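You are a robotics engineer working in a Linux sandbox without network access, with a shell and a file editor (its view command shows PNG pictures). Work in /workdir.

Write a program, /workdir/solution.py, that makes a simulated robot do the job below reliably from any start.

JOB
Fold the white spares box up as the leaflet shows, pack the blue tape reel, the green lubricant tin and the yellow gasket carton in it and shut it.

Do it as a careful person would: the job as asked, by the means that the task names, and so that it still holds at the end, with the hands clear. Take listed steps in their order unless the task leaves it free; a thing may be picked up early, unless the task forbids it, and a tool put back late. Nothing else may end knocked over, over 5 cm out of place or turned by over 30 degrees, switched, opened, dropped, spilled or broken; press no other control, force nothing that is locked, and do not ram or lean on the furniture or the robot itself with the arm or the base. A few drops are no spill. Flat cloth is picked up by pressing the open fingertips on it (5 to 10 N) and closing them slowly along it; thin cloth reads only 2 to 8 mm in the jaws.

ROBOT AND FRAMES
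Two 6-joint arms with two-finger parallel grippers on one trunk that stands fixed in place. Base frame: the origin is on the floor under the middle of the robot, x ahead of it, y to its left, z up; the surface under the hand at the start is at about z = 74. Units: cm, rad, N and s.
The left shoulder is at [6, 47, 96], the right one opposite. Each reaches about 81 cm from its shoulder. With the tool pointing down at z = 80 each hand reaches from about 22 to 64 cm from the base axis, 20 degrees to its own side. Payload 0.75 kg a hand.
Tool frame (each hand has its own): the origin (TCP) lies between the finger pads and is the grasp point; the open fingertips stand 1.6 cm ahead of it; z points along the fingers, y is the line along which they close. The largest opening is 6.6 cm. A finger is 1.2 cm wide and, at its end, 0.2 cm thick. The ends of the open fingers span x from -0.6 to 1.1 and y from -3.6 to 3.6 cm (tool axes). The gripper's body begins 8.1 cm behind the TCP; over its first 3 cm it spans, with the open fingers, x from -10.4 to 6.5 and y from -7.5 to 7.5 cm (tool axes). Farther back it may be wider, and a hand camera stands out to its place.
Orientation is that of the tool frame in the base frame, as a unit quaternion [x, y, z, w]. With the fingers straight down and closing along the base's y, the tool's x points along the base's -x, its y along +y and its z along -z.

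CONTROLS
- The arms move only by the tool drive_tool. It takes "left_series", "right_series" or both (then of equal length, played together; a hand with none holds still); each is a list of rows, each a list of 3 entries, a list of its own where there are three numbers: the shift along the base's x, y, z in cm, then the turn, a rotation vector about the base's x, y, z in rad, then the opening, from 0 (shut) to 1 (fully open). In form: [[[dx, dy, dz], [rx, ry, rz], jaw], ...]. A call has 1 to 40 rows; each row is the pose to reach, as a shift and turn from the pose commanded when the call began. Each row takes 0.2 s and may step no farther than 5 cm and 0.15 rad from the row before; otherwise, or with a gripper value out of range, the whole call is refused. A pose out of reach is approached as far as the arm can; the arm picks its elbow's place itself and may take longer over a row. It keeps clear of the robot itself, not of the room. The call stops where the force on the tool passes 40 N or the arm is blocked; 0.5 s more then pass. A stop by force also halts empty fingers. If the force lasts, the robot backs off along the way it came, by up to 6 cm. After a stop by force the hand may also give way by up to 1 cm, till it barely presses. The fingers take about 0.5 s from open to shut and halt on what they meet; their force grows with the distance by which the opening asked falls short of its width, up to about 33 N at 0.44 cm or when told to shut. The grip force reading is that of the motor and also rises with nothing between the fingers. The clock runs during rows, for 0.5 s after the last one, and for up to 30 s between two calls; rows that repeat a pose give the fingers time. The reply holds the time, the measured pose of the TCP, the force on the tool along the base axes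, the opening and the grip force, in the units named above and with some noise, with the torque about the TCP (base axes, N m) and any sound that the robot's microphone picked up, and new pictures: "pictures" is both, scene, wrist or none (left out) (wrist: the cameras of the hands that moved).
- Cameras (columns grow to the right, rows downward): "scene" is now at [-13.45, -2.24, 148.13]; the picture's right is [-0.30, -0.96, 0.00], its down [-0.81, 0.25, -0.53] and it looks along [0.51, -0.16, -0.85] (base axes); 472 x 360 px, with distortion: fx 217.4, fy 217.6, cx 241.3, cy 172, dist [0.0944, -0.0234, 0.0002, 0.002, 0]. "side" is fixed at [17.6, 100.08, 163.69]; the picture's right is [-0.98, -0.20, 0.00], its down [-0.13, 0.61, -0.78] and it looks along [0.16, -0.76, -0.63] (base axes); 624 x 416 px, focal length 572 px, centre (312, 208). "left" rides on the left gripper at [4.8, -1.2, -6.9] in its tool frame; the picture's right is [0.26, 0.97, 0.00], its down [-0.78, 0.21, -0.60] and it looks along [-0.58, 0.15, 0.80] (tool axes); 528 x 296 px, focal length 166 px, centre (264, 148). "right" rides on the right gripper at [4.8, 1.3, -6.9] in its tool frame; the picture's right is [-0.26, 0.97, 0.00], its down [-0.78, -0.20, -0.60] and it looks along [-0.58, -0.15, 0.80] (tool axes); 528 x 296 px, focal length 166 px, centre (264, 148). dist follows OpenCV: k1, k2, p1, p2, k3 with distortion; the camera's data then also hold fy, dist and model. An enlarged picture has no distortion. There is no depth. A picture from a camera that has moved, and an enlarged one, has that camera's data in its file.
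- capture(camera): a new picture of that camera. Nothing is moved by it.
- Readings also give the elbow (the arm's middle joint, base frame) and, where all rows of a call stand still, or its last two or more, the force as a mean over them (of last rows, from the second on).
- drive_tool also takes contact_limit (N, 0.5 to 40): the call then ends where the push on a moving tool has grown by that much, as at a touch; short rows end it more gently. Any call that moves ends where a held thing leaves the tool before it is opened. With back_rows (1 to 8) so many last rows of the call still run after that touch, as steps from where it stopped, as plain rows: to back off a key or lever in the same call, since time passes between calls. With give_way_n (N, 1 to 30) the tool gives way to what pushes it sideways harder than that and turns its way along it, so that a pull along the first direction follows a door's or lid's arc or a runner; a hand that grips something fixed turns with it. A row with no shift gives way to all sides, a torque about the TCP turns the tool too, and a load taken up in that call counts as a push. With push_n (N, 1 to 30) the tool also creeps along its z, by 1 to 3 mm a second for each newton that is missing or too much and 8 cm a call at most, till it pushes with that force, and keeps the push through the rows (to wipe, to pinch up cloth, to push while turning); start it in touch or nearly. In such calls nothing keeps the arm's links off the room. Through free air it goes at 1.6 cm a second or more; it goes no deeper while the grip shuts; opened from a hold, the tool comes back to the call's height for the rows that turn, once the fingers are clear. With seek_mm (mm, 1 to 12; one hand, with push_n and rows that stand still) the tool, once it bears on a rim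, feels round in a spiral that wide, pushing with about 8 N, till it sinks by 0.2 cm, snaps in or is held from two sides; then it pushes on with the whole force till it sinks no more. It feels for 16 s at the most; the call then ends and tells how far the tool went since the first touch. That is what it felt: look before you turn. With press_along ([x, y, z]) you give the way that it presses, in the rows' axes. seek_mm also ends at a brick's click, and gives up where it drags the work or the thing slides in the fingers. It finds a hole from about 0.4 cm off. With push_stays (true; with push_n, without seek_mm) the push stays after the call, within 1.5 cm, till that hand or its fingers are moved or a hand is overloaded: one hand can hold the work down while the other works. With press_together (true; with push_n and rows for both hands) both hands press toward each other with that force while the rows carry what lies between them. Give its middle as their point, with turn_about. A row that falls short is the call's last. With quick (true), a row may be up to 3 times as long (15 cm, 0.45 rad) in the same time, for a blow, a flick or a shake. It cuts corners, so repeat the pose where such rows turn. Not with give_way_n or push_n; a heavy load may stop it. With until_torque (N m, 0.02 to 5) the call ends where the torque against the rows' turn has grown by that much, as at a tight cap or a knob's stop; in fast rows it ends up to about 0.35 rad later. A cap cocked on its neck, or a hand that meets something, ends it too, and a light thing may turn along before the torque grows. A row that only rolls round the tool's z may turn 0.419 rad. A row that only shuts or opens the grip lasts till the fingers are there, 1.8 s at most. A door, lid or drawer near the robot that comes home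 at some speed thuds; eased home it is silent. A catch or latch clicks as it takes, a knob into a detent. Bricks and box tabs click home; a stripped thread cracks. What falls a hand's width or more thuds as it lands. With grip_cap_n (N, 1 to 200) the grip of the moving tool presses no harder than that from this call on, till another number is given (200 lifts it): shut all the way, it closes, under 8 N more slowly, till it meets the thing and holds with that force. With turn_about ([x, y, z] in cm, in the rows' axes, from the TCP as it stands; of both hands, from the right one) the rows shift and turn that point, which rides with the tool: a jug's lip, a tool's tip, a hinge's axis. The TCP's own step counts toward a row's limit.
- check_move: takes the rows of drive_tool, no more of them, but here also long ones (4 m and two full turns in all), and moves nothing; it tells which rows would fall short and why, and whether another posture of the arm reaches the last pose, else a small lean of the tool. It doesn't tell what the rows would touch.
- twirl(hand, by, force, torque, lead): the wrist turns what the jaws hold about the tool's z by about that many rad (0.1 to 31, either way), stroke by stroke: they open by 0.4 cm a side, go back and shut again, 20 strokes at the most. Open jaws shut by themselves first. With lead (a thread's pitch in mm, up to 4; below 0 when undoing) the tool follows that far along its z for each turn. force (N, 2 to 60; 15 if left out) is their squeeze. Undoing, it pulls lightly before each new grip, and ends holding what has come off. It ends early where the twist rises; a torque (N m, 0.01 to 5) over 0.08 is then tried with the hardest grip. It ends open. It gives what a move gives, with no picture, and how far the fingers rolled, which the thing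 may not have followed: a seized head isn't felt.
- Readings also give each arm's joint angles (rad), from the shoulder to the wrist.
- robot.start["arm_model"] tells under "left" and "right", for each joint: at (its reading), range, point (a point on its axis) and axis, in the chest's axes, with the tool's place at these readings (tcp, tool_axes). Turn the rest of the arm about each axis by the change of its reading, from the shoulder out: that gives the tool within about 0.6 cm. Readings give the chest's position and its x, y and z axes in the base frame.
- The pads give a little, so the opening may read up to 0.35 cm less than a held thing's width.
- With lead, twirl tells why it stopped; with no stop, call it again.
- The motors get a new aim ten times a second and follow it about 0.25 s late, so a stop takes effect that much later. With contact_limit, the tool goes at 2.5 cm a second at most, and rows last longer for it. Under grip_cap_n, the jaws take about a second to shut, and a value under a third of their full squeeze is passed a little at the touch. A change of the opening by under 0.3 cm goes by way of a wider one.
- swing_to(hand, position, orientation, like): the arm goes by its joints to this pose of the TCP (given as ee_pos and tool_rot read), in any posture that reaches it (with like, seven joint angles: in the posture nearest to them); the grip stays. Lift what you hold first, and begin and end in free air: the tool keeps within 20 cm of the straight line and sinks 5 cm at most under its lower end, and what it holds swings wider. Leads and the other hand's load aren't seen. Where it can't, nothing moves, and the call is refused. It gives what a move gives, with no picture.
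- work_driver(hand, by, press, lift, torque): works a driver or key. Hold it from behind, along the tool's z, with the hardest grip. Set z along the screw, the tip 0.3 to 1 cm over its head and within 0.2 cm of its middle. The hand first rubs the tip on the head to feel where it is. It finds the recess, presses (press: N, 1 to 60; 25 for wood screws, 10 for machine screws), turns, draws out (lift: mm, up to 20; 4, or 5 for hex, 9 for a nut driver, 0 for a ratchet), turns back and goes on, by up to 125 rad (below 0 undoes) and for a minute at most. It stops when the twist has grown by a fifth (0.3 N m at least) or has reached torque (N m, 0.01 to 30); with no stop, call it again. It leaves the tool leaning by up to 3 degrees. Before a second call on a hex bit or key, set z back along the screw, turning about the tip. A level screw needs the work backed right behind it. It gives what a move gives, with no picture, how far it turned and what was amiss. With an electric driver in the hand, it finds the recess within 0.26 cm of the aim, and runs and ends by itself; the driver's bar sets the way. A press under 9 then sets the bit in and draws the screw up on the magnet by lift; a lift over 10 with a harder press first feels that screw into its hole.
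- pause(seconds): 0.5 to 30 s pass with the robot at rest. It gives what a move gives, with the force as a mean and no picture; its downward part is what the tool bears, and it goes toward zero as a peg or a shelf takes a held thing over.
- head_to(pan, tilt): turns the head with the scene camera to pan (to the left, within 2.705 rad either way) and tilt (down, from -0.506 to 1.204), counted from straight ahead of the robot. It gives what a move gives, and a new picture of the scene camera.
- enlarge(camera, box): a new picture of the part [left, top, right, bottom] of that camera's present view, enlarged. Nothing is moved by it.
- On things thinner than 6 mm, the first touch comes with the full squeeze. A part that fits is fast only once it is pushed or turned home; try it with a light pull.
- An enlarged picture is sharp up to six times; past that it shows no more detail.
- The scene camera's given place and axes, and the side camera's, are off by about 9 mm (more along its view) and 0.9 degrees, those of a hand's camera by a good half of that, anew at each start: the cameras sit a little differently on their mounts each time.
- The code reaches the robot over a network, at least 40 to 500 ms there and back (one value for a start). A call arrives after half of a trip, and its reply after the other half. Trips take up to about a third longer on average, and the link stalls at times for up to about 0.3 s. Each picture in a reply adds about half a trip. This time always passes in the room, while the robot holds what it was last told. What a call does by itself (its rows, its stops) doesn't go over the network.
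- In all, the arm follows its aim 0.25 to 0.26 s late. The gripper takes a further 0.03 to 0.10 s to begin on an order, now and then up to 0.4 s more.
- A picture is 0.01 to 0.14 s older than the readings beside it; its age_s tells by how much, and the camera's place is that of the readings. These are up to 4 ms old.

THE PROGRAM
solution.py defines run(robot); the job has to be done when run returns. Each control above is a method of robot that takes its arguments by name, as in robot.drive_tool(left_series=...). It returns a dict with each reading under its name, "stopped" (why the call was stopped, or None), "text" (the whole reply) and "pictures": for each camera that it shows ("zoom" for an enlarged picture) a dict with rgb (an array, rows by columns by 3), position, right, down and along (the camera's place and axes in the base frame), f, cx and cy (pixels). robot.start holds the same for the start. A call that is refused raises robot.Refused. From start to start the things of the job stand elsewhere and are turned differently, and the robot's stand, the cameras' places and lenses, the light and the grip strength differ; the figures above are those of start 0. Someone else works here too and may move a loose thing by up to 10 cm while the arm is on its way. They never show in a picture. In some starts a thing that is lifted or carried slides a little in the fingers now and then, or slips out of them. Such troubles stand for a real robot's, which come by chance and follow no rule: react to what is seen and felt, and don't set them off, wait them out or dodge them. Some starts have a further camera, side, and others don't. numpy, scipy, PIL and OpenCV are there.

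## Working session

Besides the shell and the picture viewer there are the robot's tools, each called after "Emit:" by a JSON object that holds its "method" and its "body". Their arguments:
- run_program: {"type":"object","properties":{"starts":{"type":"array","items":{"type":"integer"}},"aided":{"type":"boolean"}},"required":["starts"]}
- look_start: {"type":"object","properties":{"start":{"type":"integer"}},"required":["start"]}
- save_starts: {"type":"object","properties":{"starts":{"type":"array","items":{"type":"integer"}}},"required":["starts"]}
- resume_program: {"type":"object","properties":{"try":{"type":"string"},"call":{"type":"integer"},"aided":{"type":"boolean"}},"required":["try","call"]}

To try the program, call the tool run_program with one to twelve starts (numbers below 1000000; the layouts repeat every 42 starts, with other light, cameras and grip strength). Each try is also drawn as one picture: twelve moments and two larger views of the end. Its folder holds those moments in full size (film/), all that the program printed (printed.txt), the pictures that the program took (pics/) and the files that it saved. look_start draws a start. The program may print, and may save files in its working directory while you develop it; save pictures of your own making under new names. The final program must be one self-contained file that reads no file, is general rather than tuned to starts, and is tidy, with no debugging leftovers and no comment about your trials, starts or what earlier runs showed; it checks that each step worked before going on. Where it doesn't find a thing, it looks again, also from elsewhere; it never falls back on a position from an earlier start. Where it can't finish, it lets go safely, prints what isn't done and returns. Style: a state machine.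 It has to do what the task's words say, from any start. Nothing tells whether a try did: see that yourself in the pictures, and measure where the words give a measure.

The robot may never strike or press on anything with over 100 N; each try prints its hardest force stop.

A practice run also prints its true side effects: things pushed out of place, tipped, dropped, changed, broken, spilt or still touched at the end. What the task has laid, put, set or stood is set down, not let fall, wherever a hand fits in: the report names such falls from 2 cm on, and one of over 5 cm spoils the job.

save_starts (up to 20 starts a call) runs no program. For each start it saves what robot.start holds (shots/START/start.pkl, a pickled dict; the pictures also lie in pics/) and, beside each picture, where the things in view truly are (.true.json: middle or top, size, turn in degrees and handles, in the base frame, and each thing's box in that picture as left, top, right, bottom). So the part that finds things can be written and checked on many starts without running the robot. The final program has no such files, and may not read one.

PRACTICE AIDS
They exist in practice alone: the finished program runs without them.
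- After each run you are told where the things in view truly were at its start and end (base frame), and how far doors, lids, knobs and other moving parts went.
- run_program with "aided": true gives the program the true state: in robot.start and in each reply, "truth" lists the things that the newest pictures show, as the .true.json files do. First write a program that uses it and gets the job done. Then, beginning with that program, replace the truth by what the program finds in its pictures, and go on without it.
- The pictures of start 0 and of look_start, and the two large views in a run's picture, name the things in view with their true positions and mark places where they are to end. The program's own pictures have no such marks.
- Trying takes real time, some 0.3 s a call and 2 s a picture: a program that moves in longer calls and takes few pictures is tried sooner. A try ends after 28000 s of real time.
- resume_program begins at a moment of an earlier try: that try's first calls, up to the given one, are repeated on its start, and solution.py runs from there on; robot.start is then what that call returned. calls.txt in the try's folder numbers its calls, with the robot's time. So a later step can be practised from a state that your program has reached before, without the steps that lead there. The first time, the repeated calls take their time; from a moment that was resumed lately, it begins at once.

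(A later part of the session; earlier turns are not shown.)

```bash
cd /workdir; cat src/steps.py
```

```text
# ---------------------------------------------------------------- the folds
PIN_FORCE, PINCH_FORCE, HOLD_FORCE = 24.0, 15.0, 20.0
FEED = 0.22                      # the share of a crease's force that is pushed with before it is felt
CREASE_STIFFNESS = 0.035        # N cm for each degree of spring and each cm of crease


def spring(angle, rest=0.0):
    """By how many degrees a crease springs back from this angle."""
    return float(np.clip(angle - rest, 0, 7.6 + 0.39 * angle))


class Flap:
    """A panel to fold: the middle of its crease, the way out from there, its length and width, and its parent's normal."""

    def __init__(self, name, crease, out, length, width, up=UP):
        self.name, self.out, self.length, self.width, self.up = name, out, length, width, up
        self.crease, self.along = np.array([*crease, CARD / 2][:3]), np.cross(up, out)

    def normal(self, angle):
        """The way in which its outer face is pushed to fold it."""
        return self.up * np.cos(np.radians(angle)) - self.out * np.sin(np.radians(angle))

    def face(self, angle, radius, offset=0.0, off=0.0):
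        """A point of its outer face, or `off` that face."""
        return self.crease + offset * self.along + radius * self.normal(angle - 90) - (CARD / 2 + off) * self.normal(angle)

    def angle_at(self, point, off=0.0):
        """The angle at which the point lies so far off its outer face."""
        x, y = (point - self.crease) @ self.out, (point - self.crease) @ self.up
        return (np.degrees(np.arctan2(y, x) + np.arcsin(min((CARD / 2 + off) / np.hypot(x, y), 1))) + 90) % 360 - 90

    def push(self, angle, rest, radius):
        return self.normal(angle) * spring(angle, rest) * CREASE_STIFFNESS * self.width / radius


SIDES = [Flap('sideL', (-9.15, 0), -U, 4.37, 11.1), Flap('sideR', (9.15, 0), U, 4.37, 11.1)]
WINGS = [Flap('wingL', (-8.7, 16.7), -U, 3.55, 9.5), Flap('wingR', (8.7, 16.7), U, 3.55, 9.5)]
FRONT = Flap('inner', (0, -10.86), -V, 4.06, 17.6)
CREASED, HALF_ROLLED, ROLLED = ({'front': wall, 'top': top, 'inner': inner} for wall, top, inner in ((22, 24, 13), (52, 55, 30), (89, 80, 99)))
SHUT = {'back': 87, 'lid': 92, 'flap': 86}


def on_front(wall, top, inner, radius):
    """A point of the inner panel's outer face, with the front's three creases at these angles."""
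    return folded({'front': wall, 'top': top, 'inner': inner}, 'inner', 0, -10.88 - radius, 0)


def pressing(slope, force):
    return force * FRONT.normal(slope)


class Folder(Bench):
    """The folds. Each one first plans and yields its cost, so that it can be priced, and is carried out when it is run on."""

    def approach(self, arm, pose, width, back, near=0.9):
        """Brings the hand from afar to a pose, by way of the one `back`."""
        self.travel(arm, arm.posture(*self.pose(*back)), width)
        self.go(arm, (pose[0] + near * unit(back[0] - pose[0]), pose[1]), step=2)
        self.rig.settle(arm)
        if np.linalg.norm(arm.tip - arm.forward(arm.goal)[0]) > 0.9:
            raise Failed(f'the {arm.hand} hand does not get to its place')
        self.go(arm, pose)

    def lift(self, flap, offsets=(0, 2, -2)):
        """Bends a flap that lies flat up a little: one finger pins the card, the other grips the flap's edge and rises."""
        opening = min(flap.length + 2.5, OPENING)
        tilt, top = -np.degrees(0.39 / opening), 30
        options = []
        for offset in offsets:
            pin = flap.crease + offset * flap.along - (opening - flap.length - 0.6) * flap.out + CARD / 2 * UP
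            for arm, side, sway in product((self.left, self.right), (1, -1), (0, 7, -7)):
                first, last = (finger_at(pin, straddle(flap.out, t, side, sway), -side, w) for t, w in ((tilt, opening), (top, opening - 1)))
                options.append((0.1 * abs(offset) + 0.5 * abs(sway), arm, [raised(first, 6), first, last], (pin, side, sway)))
        cost, arm, poses, (pin, side, sway), _ = self.only(self.rank(options, self.box.outline()), 'lift the ' + flap.name)
        yield cost
        print('   lift', flap.name, arm.hand, round(cost, 1), pin, side, sway)  #dev
        self.outcomes = [{flap.name: 12}]

        def pivot(moves, asked, **options):
            return self.trace(arm, [finger_at(pin, straddle(flap.out, t, side, sway), -side, w) for t, w in moves], asked, **options)

        self.park(self.other(arm))
        self.approach(arm, poses[1], opening, poses[0])
        self.bear(arm, -PIN_FORCE * UP)
        self.log(arm)  #dev
        for _ in range(4):
            drop = (self.tip(arm, -side) - self.tip(arm, side))[2]
            if 0.28 < drop < 0.39:
                break
            tilt += np.clip((drop - 0.33) * 14, -2.5, 2.5)
            pivot([(tilt, opening)], opening)
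        self.log(arm)  #dev
        self.rig.grip(arm, 0, hold=0, grip_cap_n=PINCH_FORCE)
        self.log(arm)  #dev
        pin[:2], arm.pushing = self.tip(arm, -side)[:2], -side
        pivot([(t, arm.width) for t in np.linspace(tilt, 0, 10)], 0)
        self.log(arm)  #dev
        for tilt, less in ((8, 0), (19, 0), (top, 4)):
            arm.push = self.box.R @ ((less - PIN_FORCE) * UP)
            pivot([(tilt, arm.width - 0.05)], 0, step=0.6)
            self.log(arm); self.peek(flap.crease, 8)  #dev
            if arm.width < flap.length - 0.6:
                break
        self.rig.anchor(arm)
        pin[:2] = self.tip(arm, -side)[:2]
        pivot([(tilt, w) for w in np.linspace(arm.width, OPENING, 4)[1:]], np.linspace(arm.width, OPENING, 4)[1:], pushes=-4 * UP)
        self.leave(arm)

    def only(self, ranked, what):
        if not ranked:
            raise Failed(f'no hand can reach to {what}')
        return ranked[0]

    def pair(self, options, width, holds_of, card, what, together=None):
        """The best way to work with one hand while the other one holds the card down on one of the places."""
        holds, solved, best = {}, {}, (TOO_DEAR,)
        for cost, arm, poses, choice, path in self.rank(options, card, 6):
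            other, order = self.other(arm), poses[:together]
            if other not in holds:
                holds[other] = holds_of(other, card)
            for number, (hold_cost, hold, opening, finger) in enumerate(holds[other]):
                if cost + hold_cost > best[0]:
                    break
                least = 2.0 - 0.5 * np.log(best[0] - cost - hold_cost)
                tight = next((i for i, pose in enumerate(order) if hand_gap(pose, width, hold[1], opening) < least), None)
                if tight is not None:
                    order.insert(0, order.pop(tight))
                    continue
                if (other, number) not in solved:
                    solved[other, number] = self.arm_cost(other, hold)
                more, postures = solved[other, number]
                if cost + hold_cost + more < best[0]:
                    gap = min(self.arm_gap(arm, q, width, postures[1], opening) for q in path[:together])
                    total = cost + hold_cost + more + np.exp((2.0 - gap) / 0.5)
                    if total < best[0]:
                        best = (total, arm, poses, choice, (hold, opening, finger), cost, hold_cost + more, gap)
        if len(best) == 1:
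            raise Failed(f'the two hands cannot reach to {what}')
        yield best[0]
        print('   pair', what, best[1].hand, np.round([best[0], *best[5:]], 1), np.round(best[3], 2), 'hold', best[4][0][1][0], best[4][0][1][1][:, 2], best[4][1])  #dev
        return best[1:5]

    def holds_on(self, places):
        return lambda arm, card: self.holds(arm, places, card)

    def holds(self, arm, places, card):
        """The ways to set both fingertips down side by side around one of the places: (cost, poses, opening)."""
        options, standing = [], card[card[:, 2] > self.box.origin[2] + 0.9]
        for cost, place in places:
            reach = self.box.R.T @ unit((self.box.world(place) - arm.points[0]) * [1, 1, 0])
            for slant, swing, side in product((10, 22, 32, 42), np.linspace(-1.2, 1.2, 7), (1, -1)):
                toward = turn(UP * swing) @ reach
                pose = (place + 0.15 * UP, axes(lean(slant, toward), side * toward))
                for width in (5.0, 3.0, 1.0):
                    if block_gap(standing, self.pose(*pose), finger_blocks(width)) > 0.6:
                        options.append((cost + (slant / 45) ** 2 + 0.4 * (5 - width) + self.hand_cost([pose], card),
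                                        [back_off(raised(pose, 3), 4), pose], width, 0))
                        break
        return sorted(options, key=lambda o: o[0])

    def hold(self, arm, poses, width, finger, against):
        """Presses the card onto the table, and a little against the way in which it will be pushed."""
        self.approach(arm, poses[1], width, poses[0])
        self.bear(arm, -HOLD_FORCE * UP - against, finger)

    def sweep(self, arm, flap, end, R, radius, offset=0.0, finger=0, width=OPENING, stride=16):
        """Pushes a panel round its crease, each stride from where the fingertip has got to; returns the angle reached."""
        def off(angle):
            return 0.0 if finger else 0.55 * abs(flap.normal(angle) @ R[:, 0]) + 0.2 * abs(flap.normal(angle) @ R[:, 1])

        rest, arm.pushing, share = self.box.angles[flap.name], finger, FEED
        angle = flap.angle_at(self.tip(arm, finger))
        for _ in range(40):
            tip = self.tip(arm, finger)
            out = np.linalg.norm(np.cross(tip - flap.crease, flap.along))
            print(f'[{flap.angle_at(tip, off(angle)):.0f} r{out:.1f} {share:.1f}]', end='')  #dev
            if out > flap.length + 0.3:
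                break
            gain, angle = flap.angle_at(tip, off(angle)) - angle, flap.angle_at(tip, off(angle))
            if angle > end - 3:
                self.rig.take(self.robot.pause(seconds=5))
                self.log(arm); self.peek(flap.crease)  #dev
                break
            share = np.clip(share + 0.006 * (0.8 * (aim - angle + gain) - gain), 0.1, 1.6) if _ else share
            aim = angle + np.clip(0.6 * (end - angle), 5, stride)
            self.rig.anchor(arm)
            if self.trace(arm, [finger_at(flap.face(aim, radius, offset, off(aim)), R, finger, width)], width, share * flap.push(aim, rest, radius)):
                break
        self.rig.anchor(arm)
        back = [finger_at(flap.face(a, radius, offset, off(a)), R, finger, width) for a in np.linspace(angle, 0.5 * angle, 5)[1:]]
        if out < flap.length + 0.3:
            self.trace(arm, back, pushes=np.outer([0.5, 0.2, 0, 0], share * flap.push(angle, rest, radius)), step=1.5)
        return angle

    def fold(self, flap, angle, places, width=OPENING, offsets=(0, 2, -2)):
        """Scoops a lifted flap up with one finger and pushes it over to this angle."""
        start, slant, radius = max(self.box.angles[flap.name], 8), 45, flap.length - 1.1

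        def stroke(offset, side, swing):
            R = straddle(flap.out, -slant, side, 0, swing)
            points = [flap.face(a, flap.length, offset) + 1.1 * R[:, 2] for a in np.linspace(min(start, 90 - slant), 90 - slant, 4)]
            points[0][2] = max(points[0][2], 0.3)
            entry = np.r_[(flap.face(min(start, 90 - slant), flap.length, offset) + flap.out)[:2], points[0][2]]
            return ([finger_at(p, R, side) for p in [entry + 5 * UP, entry] + points]
                    + [finger_at(flap.face(a, radius, offset), R, side, width) for a in (90, angle)])

        options = [(0.1 * abs(offset) + (swing / 20) ** 2, arm, [stroke(offset, side, swing)[i] for i in (0, 1, 5, 6, 7)], (offset, side, swing))
                   for offset, arm, side, swing in product(offsets, (self.left, self.right), (1, -1), (0, 15, -15, 30, -30))]
        card = np.vstack([self.box.outline(**{flap.name: a}) for a in (start, 90, angle)])
        arm, _, (offset, side, swing), hold = yield from self.pair(options, width, self.holds_on(places), card, 'fold the ' + flap.name)
        other, poses = self.other(arm), stroke(offset, side, swing)
        self.outcomes = [{flap.name: 0.6 * angle, **{ear: -38 for ear in HINGES if PANELS[ear][0] == flap.name}}]
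        self.park(arm)
        self.hold(other, *hold, -3 * flap.out)
        self.approach(arm, poses[1], OPENING, poses[0])
        arm.pushing = side
        self.trace(arm, poses[2:6], pushes=FEED * np.array([flap.push(a, start, radius) for a in np.linspace(start, 90 - slant, 4)]))
        self.sweep(arm, flap, angle, poses[0][1], radius, offset, side, width)
        self.leave(arm)
        self.leave(other)

    def fold_side(self, flap):
        places = [(0.05 * (6 + u), flap.out * u + v * V + CARD * UP) for u in (-5, -2.5, 0) for v in (-3, 0, 3)]
        return self.fold(flap, 156, places)

    def fold_wing(self, flap):
        """Folds a wing flat onto the lid, which lies on the table."""
        places = [(0.1 * abs(d - 6), flap.crease - d * flap.out + a * flap.along + CARD / 2 * UP) for d in (5, 8, 11) for a in (-2, 1)]
        return self.fold(flap, 160, places, offsets=(0,))

    def fold_tuck(self, angle=88):
        """Grips the tuck flap, with the lid in the air, and twists it round its crease; the lid is lowered meanwhile."""
        def grasp(back, flap, finger, sway):
            F, t = panel_frames({'back': back, 'lid': self.box.angles['lid'], 'flap': flap})['flap']
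            z = F @ [np.sin(sway), -np.cos(sway), 0]
            return F @ [0, 22.1, CARD / 2] + t, np.c_[np.cross(finger * F[:, 2], z), finger * F[:, 2], z]

        def stroke(lowered, finger, sway, count):
            stops = np.linspace([back, start], [back - lowered, angle], count + 1)
            return [back_off(grasp(back, start, finger, sway), 5)] + [grasp(*stop, finger, sway) for stop in stops] + [grasp(back, 0.6 * angle, finger, sway)]

        back, start = self.box.angles['back'], self.box.angles['flap']
        options = [(4 * sway ** 2 + abs(lowered - 10) / 10, arm, stroke(lowered, finger, sway, 3), (lowered, finger, sway))
                   for arm, lowered, finger, sway in product((self.left, self.right), (0, 10, 20), (1, -1), (0, 0.25, -0.25))]
        cost, arm, _, choice, _ = self.only(self.rank(options, self.box.outline()), 'fold the tuck flap')
        yield cost
        print('   tuck', arm.hand, round(cost, 1), choice)  #dev
        poses = stroke(*choice, 12)
        self.outcomes = [{'flap': 0.6 * angle, 'lid': 2}]
        self.park(self.other(arm))
        self.approach(arm, poses[1], 4.5, poses[0], near=3)
        self.rig.grip(arm, 0, grip_cap_n=200)
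        for part in (poses[2:6], poses[6:10], poses[10:-1]):
            self.rig.anchor(arm)
            self.trace(arm, part)
            self.log(arm); self.peek((0, 10, 6))  #dev
        self.rig.take(self.robot.pause(seconds=4))
        self.rig.anchor(arm)
        self.go(arm, poses[-1], step=1.5)
        self.rig.grip(arm, 3.0)
        self.leave(arm)

    def press(self, place, force, what, outcomes):
< truncated lines 266-341 >
... {what}')
            print(np.array(stop[1][1:]).round(1), self.tip(arm, -side)[1:].round(1), self.tip(arm, side)[1:].round(1), (self.box.R.T @ arm.force).round(), end=''); self.peek((0, -6, 3), 12)  #dev
        return arm, lambda stop: pose(stop, *choice)

    def crease_front(self):
        """Scoops the front wall up against a finger of the holding hand and bends its inner panel over."""
        def holds(arm, card):
            options = []
            for u, tilt, side, sway in product((0, 1.2, -1.2), (30, 36, 42), (1, -1), (0, 10, -10, 20, -20)):
                pose = finger_at(np.array([u, -5.25, CARD + 0.1]), straddle(-V, tilt, side, sway), -side, 2.8)
                options.append((0.1 * abs(tilt - 36) + (sway / 15) ** 2 + self.hand_cost([pose], card), [back_off(raised(pose, 3), 4), pose], 2.8, -side))
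            return sorted(options, key=lambda o: o[0])

        edge = folded(self.box.angles, 'inner', 0, -14.92, 0)
        low = edge * [1, 1, 0] + max(0.45, edge[2] - 1.2) * UP
        stops = [(1, place, 45, OPENING, 0 * V) for place in (low - V + 6 * UP, low - V, low + 0.9 * V)]
        stops += [(1, on_front(wall, top, 20, radius), 45, width, pressing(wall + top + 20, force))
                  for wall, top, radius, width, force in ((5, 5, 2.7, OPENING, 1), (20, 10, 1.8, OPENING, 2), (42, 12, 1.0, 4.8, 3), (45, 30, 1.1, 4.8, 6),
                                                          (45, 50, 1.3, 4.8, 6), (45, 68, 1.6, 4.8, 5))]
        stops += [(1, on_front(30, 25, 15, 2.7), 45, OPENING, 0 * V)]
        arm, _ = yield from self.stroke(-V, stops, holds, (4, -4, 5.5, -5.5), 'crease the front wall', [CREASED], (5, 8))
        self.leave(arm)
        self.leave(self.other(arm))

    def roll(self):
        """Pushes the front wall up, rolls its inner panel over the ears and pinches the two together."""
        def on_wall(angle, radius):
            return folded({'front': angle}, 'front', 0, -5.91 - radius, 0)

        wall = self.box.angles['front']
        low = on_wall(wall, 3.4) * [1, 1, 0] + max(0.4, on_wall(wall, 3.4)[2] - 0.5) * UP
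        entry = low - 3 * V
        stops = [(1, place, 45, OPENING, 0 * V) for place in (entry + 6 * UP - 3 * V, entry, low)]
        stops += [(1, on_wall(angle, 3.3), 45, OPENING, pressing(angle, 2)) for angle in (max(wall, 35), 60, 84)]
        stops += [(1, on_wall(45, 3.0), 45, OPENING, 0 * V), (1, np.array([0, -17.5, 3.0]), 45, OPENING, 0 * V)]
        top, inner = self.box.angles['top'], self.box.angles['inner']
        first = on_front(46, top, inner, 2.6)
        stops += [(-1, first - 2 * V, 50, 4.2, 0 * V), (-1, first, 50, 4.2, V)]
        stops += [(-1, on_front(*angles, 2.6), 50, 4.2, pressing(sum(angles), 3)) for angles in ((58, 38, 20), (70, 48, 28))]
        for angles, radius, height, down in (((80, 60, 35), 2.6, 2.6, 3), ((84, 85, 35), 2.8, 2.2, 4), ((87, 95, 48), 3.2, 1.8, 5)):
            place = on_front(*angles, radius)
            span = place - on_wall(angles[0], height)
            stops.append((-1, place, max(10, np.degrees(np.arctan2(span[2], span[1]))), np.linalg.norm(span), np.array([0, 0.5, -down])))
        stops += [(-1, np.array([0, v, w]), slant, width, -down * UP) for v, w, slant, width, down in
                  ((-3.4, 1.45, 0, 2.65, 3), (-3.5, 1.2, -18, 3.5, 3), (-5.1, 1.6, -18, 1.9, 6))]
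        places = [(0.6 * v + 0.3 * abs(u + 3), np.array([u, v, CARD])) for u in (-3, -1.5, 0) for v in (1, 2.2, 3.4)]
        arm, pose = yield from self.stroke(-V, stops, self.holds_on(places), (-3,), 'roll the front wall', [HALF_ROLLED, ROLLED], (5, 14, 12), (0, -6, 6), 15)
        self.rig.anchor(arm)
        self.rig.follow(arm, [arm.goal], push=np.zeros(3))
        self.leave(self.other(arm), 10)
        self.park(self.other(arm))
        for stop in stops[15:17]:
            self.rig.anchor(arm)
            self.trace(arm, [pose(stop)], stop[3], stop[4], hold=1)
            self.log(arm); self.peek((0, -6, 3), 12)  #dev
        self.bear(arm, -6 * UP)
        self.rig.grip(arm, 0, hold=12, grip_cap_n=200)
        self.log(arm); self.peek((0, -6, 3), 12)  #dev
        self.rig.anchor(arm)
        self.bear(arm, -15 * UP, hold=2)
        clicks = self.rig.clicks
        for force in (14, 9, 6):
            self.rig.grip(arm, 0, hold=3, grip_cap_n=force)
            self.log(arm); self.peek((0, -6, 3), 12)  #dev
            if self.rig.clicks > clicks:
                break
        self.rig.anchor(arm)
        self.rig.follow(arm, [arm.goal], push=np.zeros(3), width=OPENING, hold=2)
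        self.leave(arm)

    def shut(self):
        """One hand pushes the lid over and backs the box; the other holds the front wall, then tucks the flap in behind it."""
        def holds(arm, card):
            options = []
            for slant, swing, side in product((36, 44), (0, 0.25, -0.25), (1, -1)):
                toward = turn(UP * swing) @ V
                pose = (np.array([0, -5.2, 4.9]), axes(lean(slant, toward), side * toward))
                options.append((10 * swing ** 2 + self.hand_cost([pose], card), [back_off(raised(pose, 3), 4), pose], 0, 0))
            return sorted(options, key=lambda o: o[0])

        def pushing(back, lid, radius, force, width=0.0, off=0.0):
            normal = turn(U * np.radians(back + lid)) @ UP
            return -1, folded({'back': back, 'lid': lid}, 'lid', 0, 10.22 + radius, -off), 42, width, force * normal - 0.4 * force * UP * (back == 90)

        def backing(lid, gap=0.0):
            rise = np.radians(90 - lid)
            return -1, np.array([0, 1.25 + gap, 4.45 + (4.66 - gap) * np.tan(rise) + CARD / 2 / np.cos(rise)]), 42, OPENING, -1.0 * V - 2.0 * UP

        def tucking(lid, angle, radius, off=0.0):
            F = turn(U * np.radians(90 + lid))
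            flap = Flap('flap', folded({'back': 90, 'lid': lid}, 'lid', 0, 21.0), F @ V, 3.45, 16.4, F @ UP)
            off += 0.5 * abs(flap.normal(angle) @ R[:, 0])
            return (flap.face(angle, radius, 0, off), R), FEED * flap.push(angle, rest, radius)

        back, lid, rest = (self.box.angles[name] for name in ('back', 'lid', 'flap'))
        first = pushing(back, lid, 8.8, 0, 0, 1.8)
        stops = [(-1, first[1] + 5 * unit(V + UP), *first[2:]), first, pushing(max(back, 62), lid, 9, 0.5, 0, 0.3), pushing(78, lid, 9, 1)]
        stops += [pushing(90, max(angle, lid), *more) for angle, *more in ((3, 9, 1.5), (12, 8.5, 2), (22, 8, 2, 2), (35, 7.5, 2, 5))]
        stops += [backing(50, 0.5), backing(58), backing(68)]
        arm, pose = yield from self.stroke(V, stops, holds, (0,), 'shut the lid', [SHUT, {'back': 55, 'lid': 40}], (4, 8), (0, 8, -8), last=9, back=90, lid=80)
        other = self.other(arm)
        R = self.box.R.T @ other.forward(other.goal)[1]
        self.rig.anchor(other)
        self.go(other, (self.tip(other) + 0.6 * UP - 0.3 * V, None), (np.array([0, -10.5, 8.0]), R), push=np.zeros(3))
        for stop in stops[9:]:
            self.rig.anchor(arm)
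            self.trace(arm, [pose(stop)], stop[3], stop[4])
            self.log(arm); self.peek((0, 0, 3), 14)  #dev
        self.go(other, tucking(68, rest, 2.9, 2.5)[0], tucking(68, rest, 2.9, 0.6)[0])
        self.rig.settle(other)
        was = self.tip(arm)[1]
        for lid, angle, radius in ((68, (2 * rest + 90) / 3, 2.8), (68, (rest + 180) / 3, 2.7), (68, 92, 2.6), (68, 102, 2.5), (68, 102, 2.5), (72, 102, 2.4), (76, 100, 2.1)):
            self.box.origin += self.box.R @ V * max(0, self.tip(arm)[1] - was)
            self.rig.anchor(other)
            self.rig.anchor(arm)
            place, push = tucking(lid, angle, radius)
            self.together((other, place, push), (arm, pose(backing(lid)), backing(lid)[4]))
            self.log(arm); self.log(other); self.peek((0, 0, 3), 14)  #dev
        self.rig.anchor(other)
        self.go(other, (self.tip(other) - 2 * V + 0.3 * UP, None), push=np.zeros(3))
        self.peek((0, 0, 3), 14)  #dev
        for lid in (82, 87, 91, 91):
            self.rig.anchor(arm)
            self.trace(arm, [pose(backing(lid, 0.2))], OPENING, -4 * UP)
            self.log(arm); self.peek((0, 0, 3), 14)  #dev
        self.leave(other)
        self.leave(arm)

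    def wall_grasps(self):
        """The ways to grip a standing wall over its top edge: (cost, pose with the tray flat on the table)."""
        for (name, su), v, finger, tilt in product((('sideL', -1), ('sideR', 1)), (2.5, 0, -2), (1, -1), (0, 0.3, -0.3, 0.55, -0.55)):
            if self.box.angles[name] > 55 and self.box.angles['front'] < 85:
                F, t = panel_frames({name: self.box.angles[name]})[name]
                z = F @ [-su * np.cos(tilt), np.sin(tilt), 0]
                yield (0.15 * abs(v - 2.5) + 2 * tilt ** 2,
                       (F @ [su * 11.2, v, CARD / 2] + t, np.c_[np.cross(finger * F[:, 2], z), finger * F[:, 2], z]))
        if self.box.angles['front'] > 85:
            for u, finger, sway in product((0, 4, -4), (1, -1), (0, 15, -15, 30, -30)):
                yield 0.1 * abs(u) + (sway / 25) ** 2, (np.array([u, -5.58, 2.0]), straddle(V, 0, finger, sway))

    def held_at(self, grasp, spot, ahead=0.0, height=0.0):
        """Where a grasp on the tray is with the box at this spot; the hand may tilt `ahead` of the tray."""
        F, t = panel_frames({'tilt': spot[3]})['base']
        there = self.box.at(*spot)
        return (self.box.local(there.world(F @ grasp[0] + t)) + height * UP,
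                self.box.R.T @ there.R @ turn(-U * np.radians(spot[3] + ahead)) @ grasp[1])

    def take_wall(self, ways, what):
        """Grips a wall so that the box can be led along one of the ways: (cost, [(spot, ahead), ...])."""
        options = [(cost + more, arm, [back_off(self.held_at(grasp, self.box.spot), 5), self.held_at(grasp, self.box.spot)]
                    + [self.held_at(grasp, *stop) for stop in way], (grasp, way))
                   for (cost, grasp), arm, (more, way) in product(self.wall_grasps(), (self.left, self.right), ways)]
        cost, arm, poses, (grasp, way), _ = self.only(self.rank(options, np.zeros((1, 3))), what)
        yield cost
        print('   ', what, arm.hand, round(cost, 1), grasp[0], grasp[1][:, 2], way[-1])  #dev
        self.park(self.other(arm))
        self.approach(arm, poses[1], 3.0, poses[0], near=3)
        self.rig.grip(arm, 0, grip_cap_n=200)
        self.log(arm)  #dev
        return arm, grasp, way

    def let_go(self, arm, grasp, tilt):
        """Takes the box's place from the hand that holds it, and leaves it."""
        self.rig.settle(arm, 0.2, 2)
        self.log(arm)  #dev
        F, t = panel_frames({'tilt': tilt})['base']
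        across = arm.R @ grasp[1].T @ U
        self.box.R = turn(UP * np.arctan2(across[1], across[0]))
        self.box.origin[:2] = (arm.tip - self.box.R @ (F @ grasp[0] + t))[:2]
        self.box.angles['tilt'] = tilt
        self.rig.grip(arm, 4.0)
        self.rig.move(arm, (arm.tip - 4.5 * arm.R[:, 2], None), step=2, push=np.zeros(3))

    def carry(self, spot):
        """Takes the box by a wall and slides it toward this spot, as far as one grip allows."""
        was = self.box.spot
        change = spot - was
        change[2] = (change[2] + 180) % 360 - 180

        def way(part, bend):
            return [(was + p * change * [1, 1, 1, 0] + [bend * np.sin(np.pi * p / part), 0, 0, min(1.0, 2 * p) * change[3]], 0, 0.5)
                    for p in np.linspace(0, part, 5)]

        ways = {(part, bend): 12 * (1 - part) - 0.2 * bend + min(10, self.card_cost(*(self.box.at(*s[0]) for s in way(part, bend)[1:-1])))
                for part, bend in product((1, 0.75, 0.5), (0, -3))}
        best = [min(((part, 0), (part, -3)), key=ways.get) for part in (1, 0.75, 0.5)]
        arm, grasp, stops = yield from self.take_wall([(ways[key], way(*key)) for key in best], 'carry the box')
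        stopped = self.go(arm, *[self.held_at(grasp, *stop) for stop in stops], self.held_at(grasp, stops[-1][0]), step=1.5)
        if stopped:
            self.rig.anchor(arm)
        self.let_go(arm, grasp, stops[-1][0][3])

    def raise_back(self):
        """Tips the tray over its back crease till the back wall is square to it; the box then rests on its lid."""
        def tipped(tilt, ahead=0.0):
            return np.r_[self.box.spot[:3], tilt], ahead

        slid = self.box.at(*self.box.world(3 * V)[:2], self.box.spot[2])
        way = [tipped(43, 17), tipped(70, 20), tipped(92, -2), tipped(50)]
        arm, grasp, _ = yield from self.take_wall([(self.card_cost(slid), way)], 'tip the box')
        self.outcomes = [{'back': 43}] + [HALF_ROLLED] * (not self.fixed)
        self.go(arm, self.held_at(grasp, *tipped(0), 0.3), step=1.5)
        for tilt, ahead, down, on in ((18, 12, 0, 0), (38, 20, 1, 0), (58, 28, 3, 0), (72, 18, 9, 2), (86, 4, 10, 2)):
            self.rig.anchor(arm)
            self.go(arm, self.held_at(grasp, *tipped(tilt, ahead)), push=self.box.R @ (on * V - down * UP), step=1.5)
            self.log(arm); self.peek((0, 8, 4))  #dev
        for _ in range(5):
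            if arm.width < 1.0:
                break
            self.rig.anchor(arm)
            self.go(arm, (self.tip(arm) + V, self.held_at(grasp, *tipped(90))[1]))
            self.log(arm); self.peek((0, 8, 4))  #dev
        self.rig.take(self.robot.pause(seconds=4))
        self.rig.anchor(arm)
        self.go(arm, self.held_at(grasp, *tipped(75, 8)), push=np.zeros(3), step=1.5)
        self.go(arm, self.held_at(grasp, *tipped(50)), step=1.5)
        self.box.angles['back'] = 50
        self.let_go(arm, grasp, 50)

    def drag(self, spot):
        """Slides the blank, pressing on its base, so that its middle comes to this spot."""
        way = self.box.R.T @ np.r_[spot[:2] - self.box.origin[:2], 0]
        options = []
        for arm, u, slant, roll in product((self.left, self.right), (0, 4, -4), (0, 12, 24), np.radians(np.arange(0, 360, 45))):
            place = np.array([u, 3, CARD + 0.1])
            reach = self.box.R.T @ unit((self.box.world(place) - arm.points[0]) * [1, 1, 0])
            pose = (place, axes(lean(slant, reach), turn(UP * roll) @ reach))
            options.append((0.3 * abs(u) + (slant / 20) ** 2, arm, [raised(pose, 6), pose, (place + way, pose[1])], None))
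        cost, arm, poses, _, _ = self.only(self.rank(options, self.box.outline()), 'slide the blank')
        yield cost
        self.park(self.other(arm))
        self.approach(arm, poses[1], 0, poses[0])
        self.rig.bear(arm, -12 * UP)
        self.log(arm)  #dev
        way = self.box.R @ way
        start, goal = arm.tip, arm.tip + way
        for _ in range(20):
            left = (goal - arm.tip) * [1, 1, 0]
            if left @ unit(way) < 0.8:
                break
            self.rig.move(arm, (arm.tip + left * min(1, 4 / np.linalg.norm(left)), None), step=0.8, push=3 * unit(way) - 12 * UP)
        self.box.origin[:2] += (arm.tip - start)[:2]
        self.leave(arm)
```

```bash
cd /workdir; sed -n 262,345p src/steps.py; cat src/exp_lift.py
```

```text
        self.rig.grip(arm, 3.0)
        self.leave(arm)

    def press(self, place, force, what, outcomes):
        """Presses down on a place near the front wall with the shut fingertips."""
        options = [((slant / 20) ** 2 + 0.2 * abs(offset), arm, [raised(pose, 5), pose], None)
                   for arm, offset, slant, side in product((self.left, self.right), (0, 3, -3), (0, 12, -12, 24, -24), (1, -1))
                   for pose in [(place + offset * U, straddle(U, slant, side))]]
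        cost, arm, poses, _, _ = self.only(self.rank(options, self.box.outline()), what)
        yield cost
        self.outcomes = outcomes
        self.park(self.other(arm))
        self.approach(arm, poses[1], 0, poses[0])
        for share in (0.4, 0.7, 1.0):
            self.rig.anchor(arm)
            self.bear(arm, -share * force * UP, hold=2)
            self.log(arm); self.peek(place, 12)  #dev
        self.leave(arm)

    def seat(self):
        """Presses the top of the rolled front wall down, so that its tabs go into their slots."""
        return self.press(np.array([0, -5.5, 4.8]), 24, 'press the front wall home', [HALF_ROLLED])

    def fold_ear(self, name, angle=166):
        """Grips an ear of a standing side from above and twists it round its crease."""
        su, sv = (1 if name[-1] == 'R' else -1), (1 if name[-2] == 'B' else -1)
        side, start = PANELS[name][0], self.box.angles[name]

        def grasp(wall, ear, finger, tilt):
            F, t = panel_frames({side: wall, name: ear})[name]
            z = F @ [-su * np.cos(tilt), np.sin(tilt), 0]
            return F @ [su * 11.5, sv * (9.45 - 0.25 * sv), CARD / 2] + t, np.c_[np.cross(finger * F[:, 2], z), finger * F[:, 2], z]

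        def stroke(wall, finger, tilt, count):
            first = grasp(self.box.angles[side], start, finger, tilt)
            return [back_off(first, 5), first] + [grasp(wall, a, finger, tilt) for a in np.linspace(start, angle, count + 1)[1:]]

        options = [(4 * tilt ** 2 + abs(wall - 88) / 8, arm, stroke(wall, finger, tilt, 4), (wall, finger, tilt))
                   for arm, wall, finger, tilt in product((self.left, self.right), (76, 82, 88), (1, -1), (0, 0.25, -0.25))]
        places = [(0.03 * (6 + su * u), np.array([u, v, CARD])) for u in (-su * 5, -su * 2.5, 0) for v in (-3, 0, 3)]
        arm, _, choice, hold = yield from self.pair(options, 2.5, self.holds_on(places), self.box.outline(), 'fold the ' + name)
        other, poses = self.other(arm), stroke(*choice, 12)
        self.outcomes = [{name: 86, side: 84}]
        self.park(arm)
        self.hold(other, *hold, 0 * U)
        self.approach(arm, poses[1], 2.5, poses[0], near=3)
        self.rig.grip(arm, 0, grip_cap_n=200)
        for part in (poses[2:6], poses[6:10], poses[10:]):
            self.rig.anchor(arm)
            self.trace(arm, part)
        self.rig.take(self.robot.pause(seconds=4))
        self.peek()  #dev
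        self.rig.anchor(arm)
        self.trace(arm, poses[-2:7:-1] + [grasp(self.box.angles[side], angle / 2, *choice[1:])], step=1.5)
        self.rig.grip(arm, 2.0)
        self.leave(arm)
        self.leave(other)

    def stroke(self, out, stops, holds, offsets, what, outcomes, keys, sways=(0, 8, -8, 16, -16), last=None, against=3, **angles):
        """Leads one hand through stops in the plane across a crease, while the other one holds the card."""
        def pose(stop, offset, side, sway):
            finger, place, slant, width, _ = stop
            return finger_at(place + offset * np.cross(UP, out), straddle(out, -slant, side, sway), finger * side, width)

        options = [(0.1 * abs(offset) + (sway / 15) ** 2, arm, [pose(stops[i], offset, side, sway) for i in (0, 1, *keys, -1)], (offset, side, sway))
                   for offset, arm, side, sway in product(offsets, (self.left, self.right), (1, -1), sways)]
        arm, poses, choice, hold = yield from self.pair(options, stops[keys[-1]][3], holds, self.box.outline(**angles), what, -1)
        other, side = self.other(arm), choice[1]
        self.outcomes = outcomes
        self.park(arm)
        self.hold(other, *hold, -against * out)
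        was = self.tip(other, hold[2])
        self.approach(arm, poses[1], stops[1][3], poses[0])
        self.rig.grip(arm, stops[1][3], grip_cap_n=200)
        for stop in stops[2:last]:
            self.box.origin[:2] += (self.box.R @ (self.tip(other, hold[2]) - was))[:2]
            self.rig.anchor(arm)
            arm.pushing = stop[0] * side
            if self.trace(arm, [pose(stop, *choice)], stop[3], stop[4]):
                raise Failed(f'it took too much force to {what}')
            print(np.array(stop[1][1:]).round(1), self.tip(arm, -side)[1:].round(1), self.tip(arm, side)[1:].round(1), (self.box.R.T @ arm.force).round(), end=''); self.peek((0, -6, 3), 12)  #dev
        return arm, lambda stop: pose(stop, *choice)

    def crease_front(self):
def xlift(s, flap, pinch=15, pinf=24, want=0.33, plan='hold', side0=None, sway=0, extra=2.5, inward=0, pics=False, ts=(0,2,4,5,6,7,9)):
    opening = min(flap.length + extra, OPENING); tilt=-np.degrees((want+0.06)/opening); top=30
    pin = flap.crease - (opening - flap.length - 0.6) * flap.out + CARD / 2 * UP
    options=[]
    for arm, side in product((s.left, s.right), (1, -1) if side0 is None else (side0,)):
        first, last = (finger_at(pin, straddle(flap.out, t, side, sway), -side, w) for t, w in ((tilt, opening), (top, opening - 1)))
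        options.append((0, arm, [raised(first, 6), first, last], (pin, side)))
    cost, arm, poses, (pin, side), _ = s.only(s.rank(options, s.box.outline()), 'lift')
    def pivot(moves, asked, **o): return s.trace(arm, [finger_at(pin, straddle(flap.out, t, side, sway), -side, w) for t, w in moves], asked, **o)
    def say(m,pic=False):
        a=''
        if pic:
            r=s.enlarge(s.box.world(flap.face(0,2.2))+np.array([[9,9,2],[-9,-9,0],[9,-9,0],[-9,9,0]]),4); h=hinges(s.robot.T).get(flap.name); s.robot.T={}
            if h: a=f"a{h['now']:.1f} slip{s.tip(arm,side)[2]-z0-flap.length*np.sin(np.radians(h['now'])):.2f}"
        print(f" {m} w{arm.width:.2f} pin{(s.tip(arm,-side)-flap.crease)@flap.out:.2f} z{s.tip(arm,side)[2]-z0:.2f} ff{s.rig.reply[arm.hand+'_finger_force']:.0f} F{(s.box.R.T@arm.force)@flap.out:.0f},{arm.force[2]:.0f} {a}|",end='')
    s.park(s.other(arm)); s.approach(arm, poses[1], opening, poses[0]); s.bear(arm, -pinf * UP)
    for _ in range(4):
        drop = (s.tip(arm, -side) - s.tip(arm, side))[2]
        if want-0.05 < drop < want+0.06: break
        tilt += np.clip((drop - want) * 14, -2.5, 2.5); pivot([(tilt, opening)], opening)
    print(f'X {flap.name} {arm.hand}{side} pinch{pinch} pin{pinf} {plan} drop{drop:.2f} tilt{tilt:.1f}',end='')
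    t0=s.rig.reply['time']; z0=s.tip(arm,side)[2]
    s.rig.grip(arm, 0, hold=0, grip_cap_n=pinch); z0=s.tip(arm,side)[2]; say('grip')
    if pinch<12: s.rig.grip(arm,0,hold=5); say('grip')
    pin[:2], arm.pushing = s.tip(arm, -side)[:2], -side
    if inward:
        arm.push=s.box.R@(-pinf*UP-inward*flap.out); pivot([(tilt,arm.width)],0); say('in')
    w=arm.width
    if plan=='hold':
        pivot([(t, w) for t in np.linspace(tilt, 4, 3)[1:]], 0); say('4',True)
        for i in range(4):
            s.rig.take(s.robot.pause(seconds=2)); say('h',True)
            if arm.width<flap.length-0.6: break
    elif plan=='stairs':
        for t in ts:
            pivot([(t, arm.width)], 0); say(str(t),True)
            if pics:
                v=arm.view(s.capture(arm)); q=v.project(arm.finger(side)); s.robot.enlarge(camera=arm.hand,box=[int(q[0]-44),int(q[1]-25),int(q[0]+44),int(q[1]+25)])
            if arm.width<flap.length-0.6: break
    else:
        n,top=plan
        pivot([(t, w-0.3*(t/30)**2) for t in np.linspace(tilt, top, n+1)[1:]], 0, step=2.0); say('top',True)
    print()
    s.rig.anchor(arm); pin[:2] = s.tip(arm, -side)[:2]
    t=np.degrees(np.arcsin((s.box.R.T@arm.R[:,1])[2]*side))
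    pivot([(t, w) for w in np.linspace(arm.width, OPENING, 4)[1:]], np.linspace(arm.width, OPENING, 4)[1:], pushes=-4 * UP)
    s.leave(arm); s.outcomes=[]
def sides(s):
    for name,kw in TRIALS:
        flap={f.name:f for f in SIDES+WINGS+[FRONT]}[name]
        if np.linalg.norm(s.box.spot[:2]-[35,5])>3.5: s.do(s.drag(np.array([35,4,0,0.]))); Job.look(s)
        try: xlift(s,flap,**kw)
        except Failed as e: print('fail',e)
        Job.look(s)
    raise Halt()
Dev.sides=sides
def ylift(s, flap, slant=20, force=8, angles=(5,10,14,17), down=3, pics=True):
    def at(a, side, swing, R, gap=0.0):
        return finger_at(flap.face(a, flap.length + gap) , R, side)
    def stroke(side, swing):
        R = straddle(flap.out, -slant, side, 0, swing)
        return [raised(at(0, side, swing, R, 0.8), 5), at(0, side, swing, R, 0.8), at(40, side, swing, R), at(150, side, swing, R, -1.1)]
    places = [(0.05 * (6 + u), flap.out * u + v * V + CARD * UP) for u in (-5, -2.5, 0) for v in (-3, 0, 3)] if flap in SIDES else [(0.1 * abs(d - 6), flap.crease - d * flap.out + a * flap.along + CARD / 2 * UP) for d in (5, 8, 11) for a in (-2, 1)]
    options = [((swing / 20) ** 2, arm, stroke(side, swing), (side, swing)) for arm, side, swing in product((s.left, s.right), (1, -1), (0,))]
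    g = s.pair(options, OPENING, s.holds_on(places), s.box.outline(**{flap.name:45}), 'raise'); next(g)
    try: next(g)
    except StopIteration as e: arm, poses, (side, swing), hold = e.value
    other = s.other(arm); R = poses[0][1]
    def say(m,pic=False):
        a=''
        if pic:
            r=s.enlarge(s.box.world(flap.face(0,2.2))+np.array([[9,9,2],[-9,-9,0],[9,-9,0],[-9,9,0]]),4); h=hinges(s.robot.T).get(flap.name); s.robot.T={}
            if h: a=f"a{h['now']:.1f} slip{s.tip(arm,side)[2]-z0-flap.length*np.sin(np.radians(h['now'])):.2f}"
        print(f" {m} x{(s.tip(arm,side)-flap.crease)@flap.out:.2f} z{s.tip(arm,side)[2]-z0:.2f} F{(s.box.R.T@arm.force)@flap.out:.0f},{arm.force[2]:.0f} hold{(s.tip(other)-h0)@flap.out:.2f} {a}|",end='')
    s.park(arm); s.hold(other, *hold, -0.4*force * flap.out); h0=s.tip(other)
    s.approach(arm, poses[1], OPENING, poses[0]); s.bear(arm, -6*UP, side)
    z0=s.tip(arm,side)[2]
    print(f'Y {flap.name} {arm.hand}{side} slant{slant} force{force} z0 {z0:.2f}',end='')
    s.rig.anchor(arm)
    s.trace(arm,[finger_at(flap.face(0,flap.length)*[1,1,0]+z0*UP,R,side)],pushes=-down*UP-force*flap.out,step=0.5); say('in')
    base=s.tip(arm,side)-flap.face(0,flap.length)
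    for a in angles:
        s.rig.anchor(arm)
        s.trace(arm,[finger_at(flap.face(a,flap.length)+base,R,side)],pushes=force*flap.normal(a+90)+1.0*UP,step=0.5); say(str(a),pics)
        if np.linalg.norm(np.cross(s.tip(arm,side)-base-flap.crease,flap.along))<flap.length-0.7: break
    print()
    s.rig.anchor(arm); s.go(arm,(s.tip(arm)+1.5*flap.out,None),push=np.zeros(3))
    s.leave(arm); s.leave(other); s.outcomes=[]
_x=xlift
def xlift(s,flap,two=False,**kw): return ylift(s,flap,**kw) if two else _x(s,flap,**kw)
```

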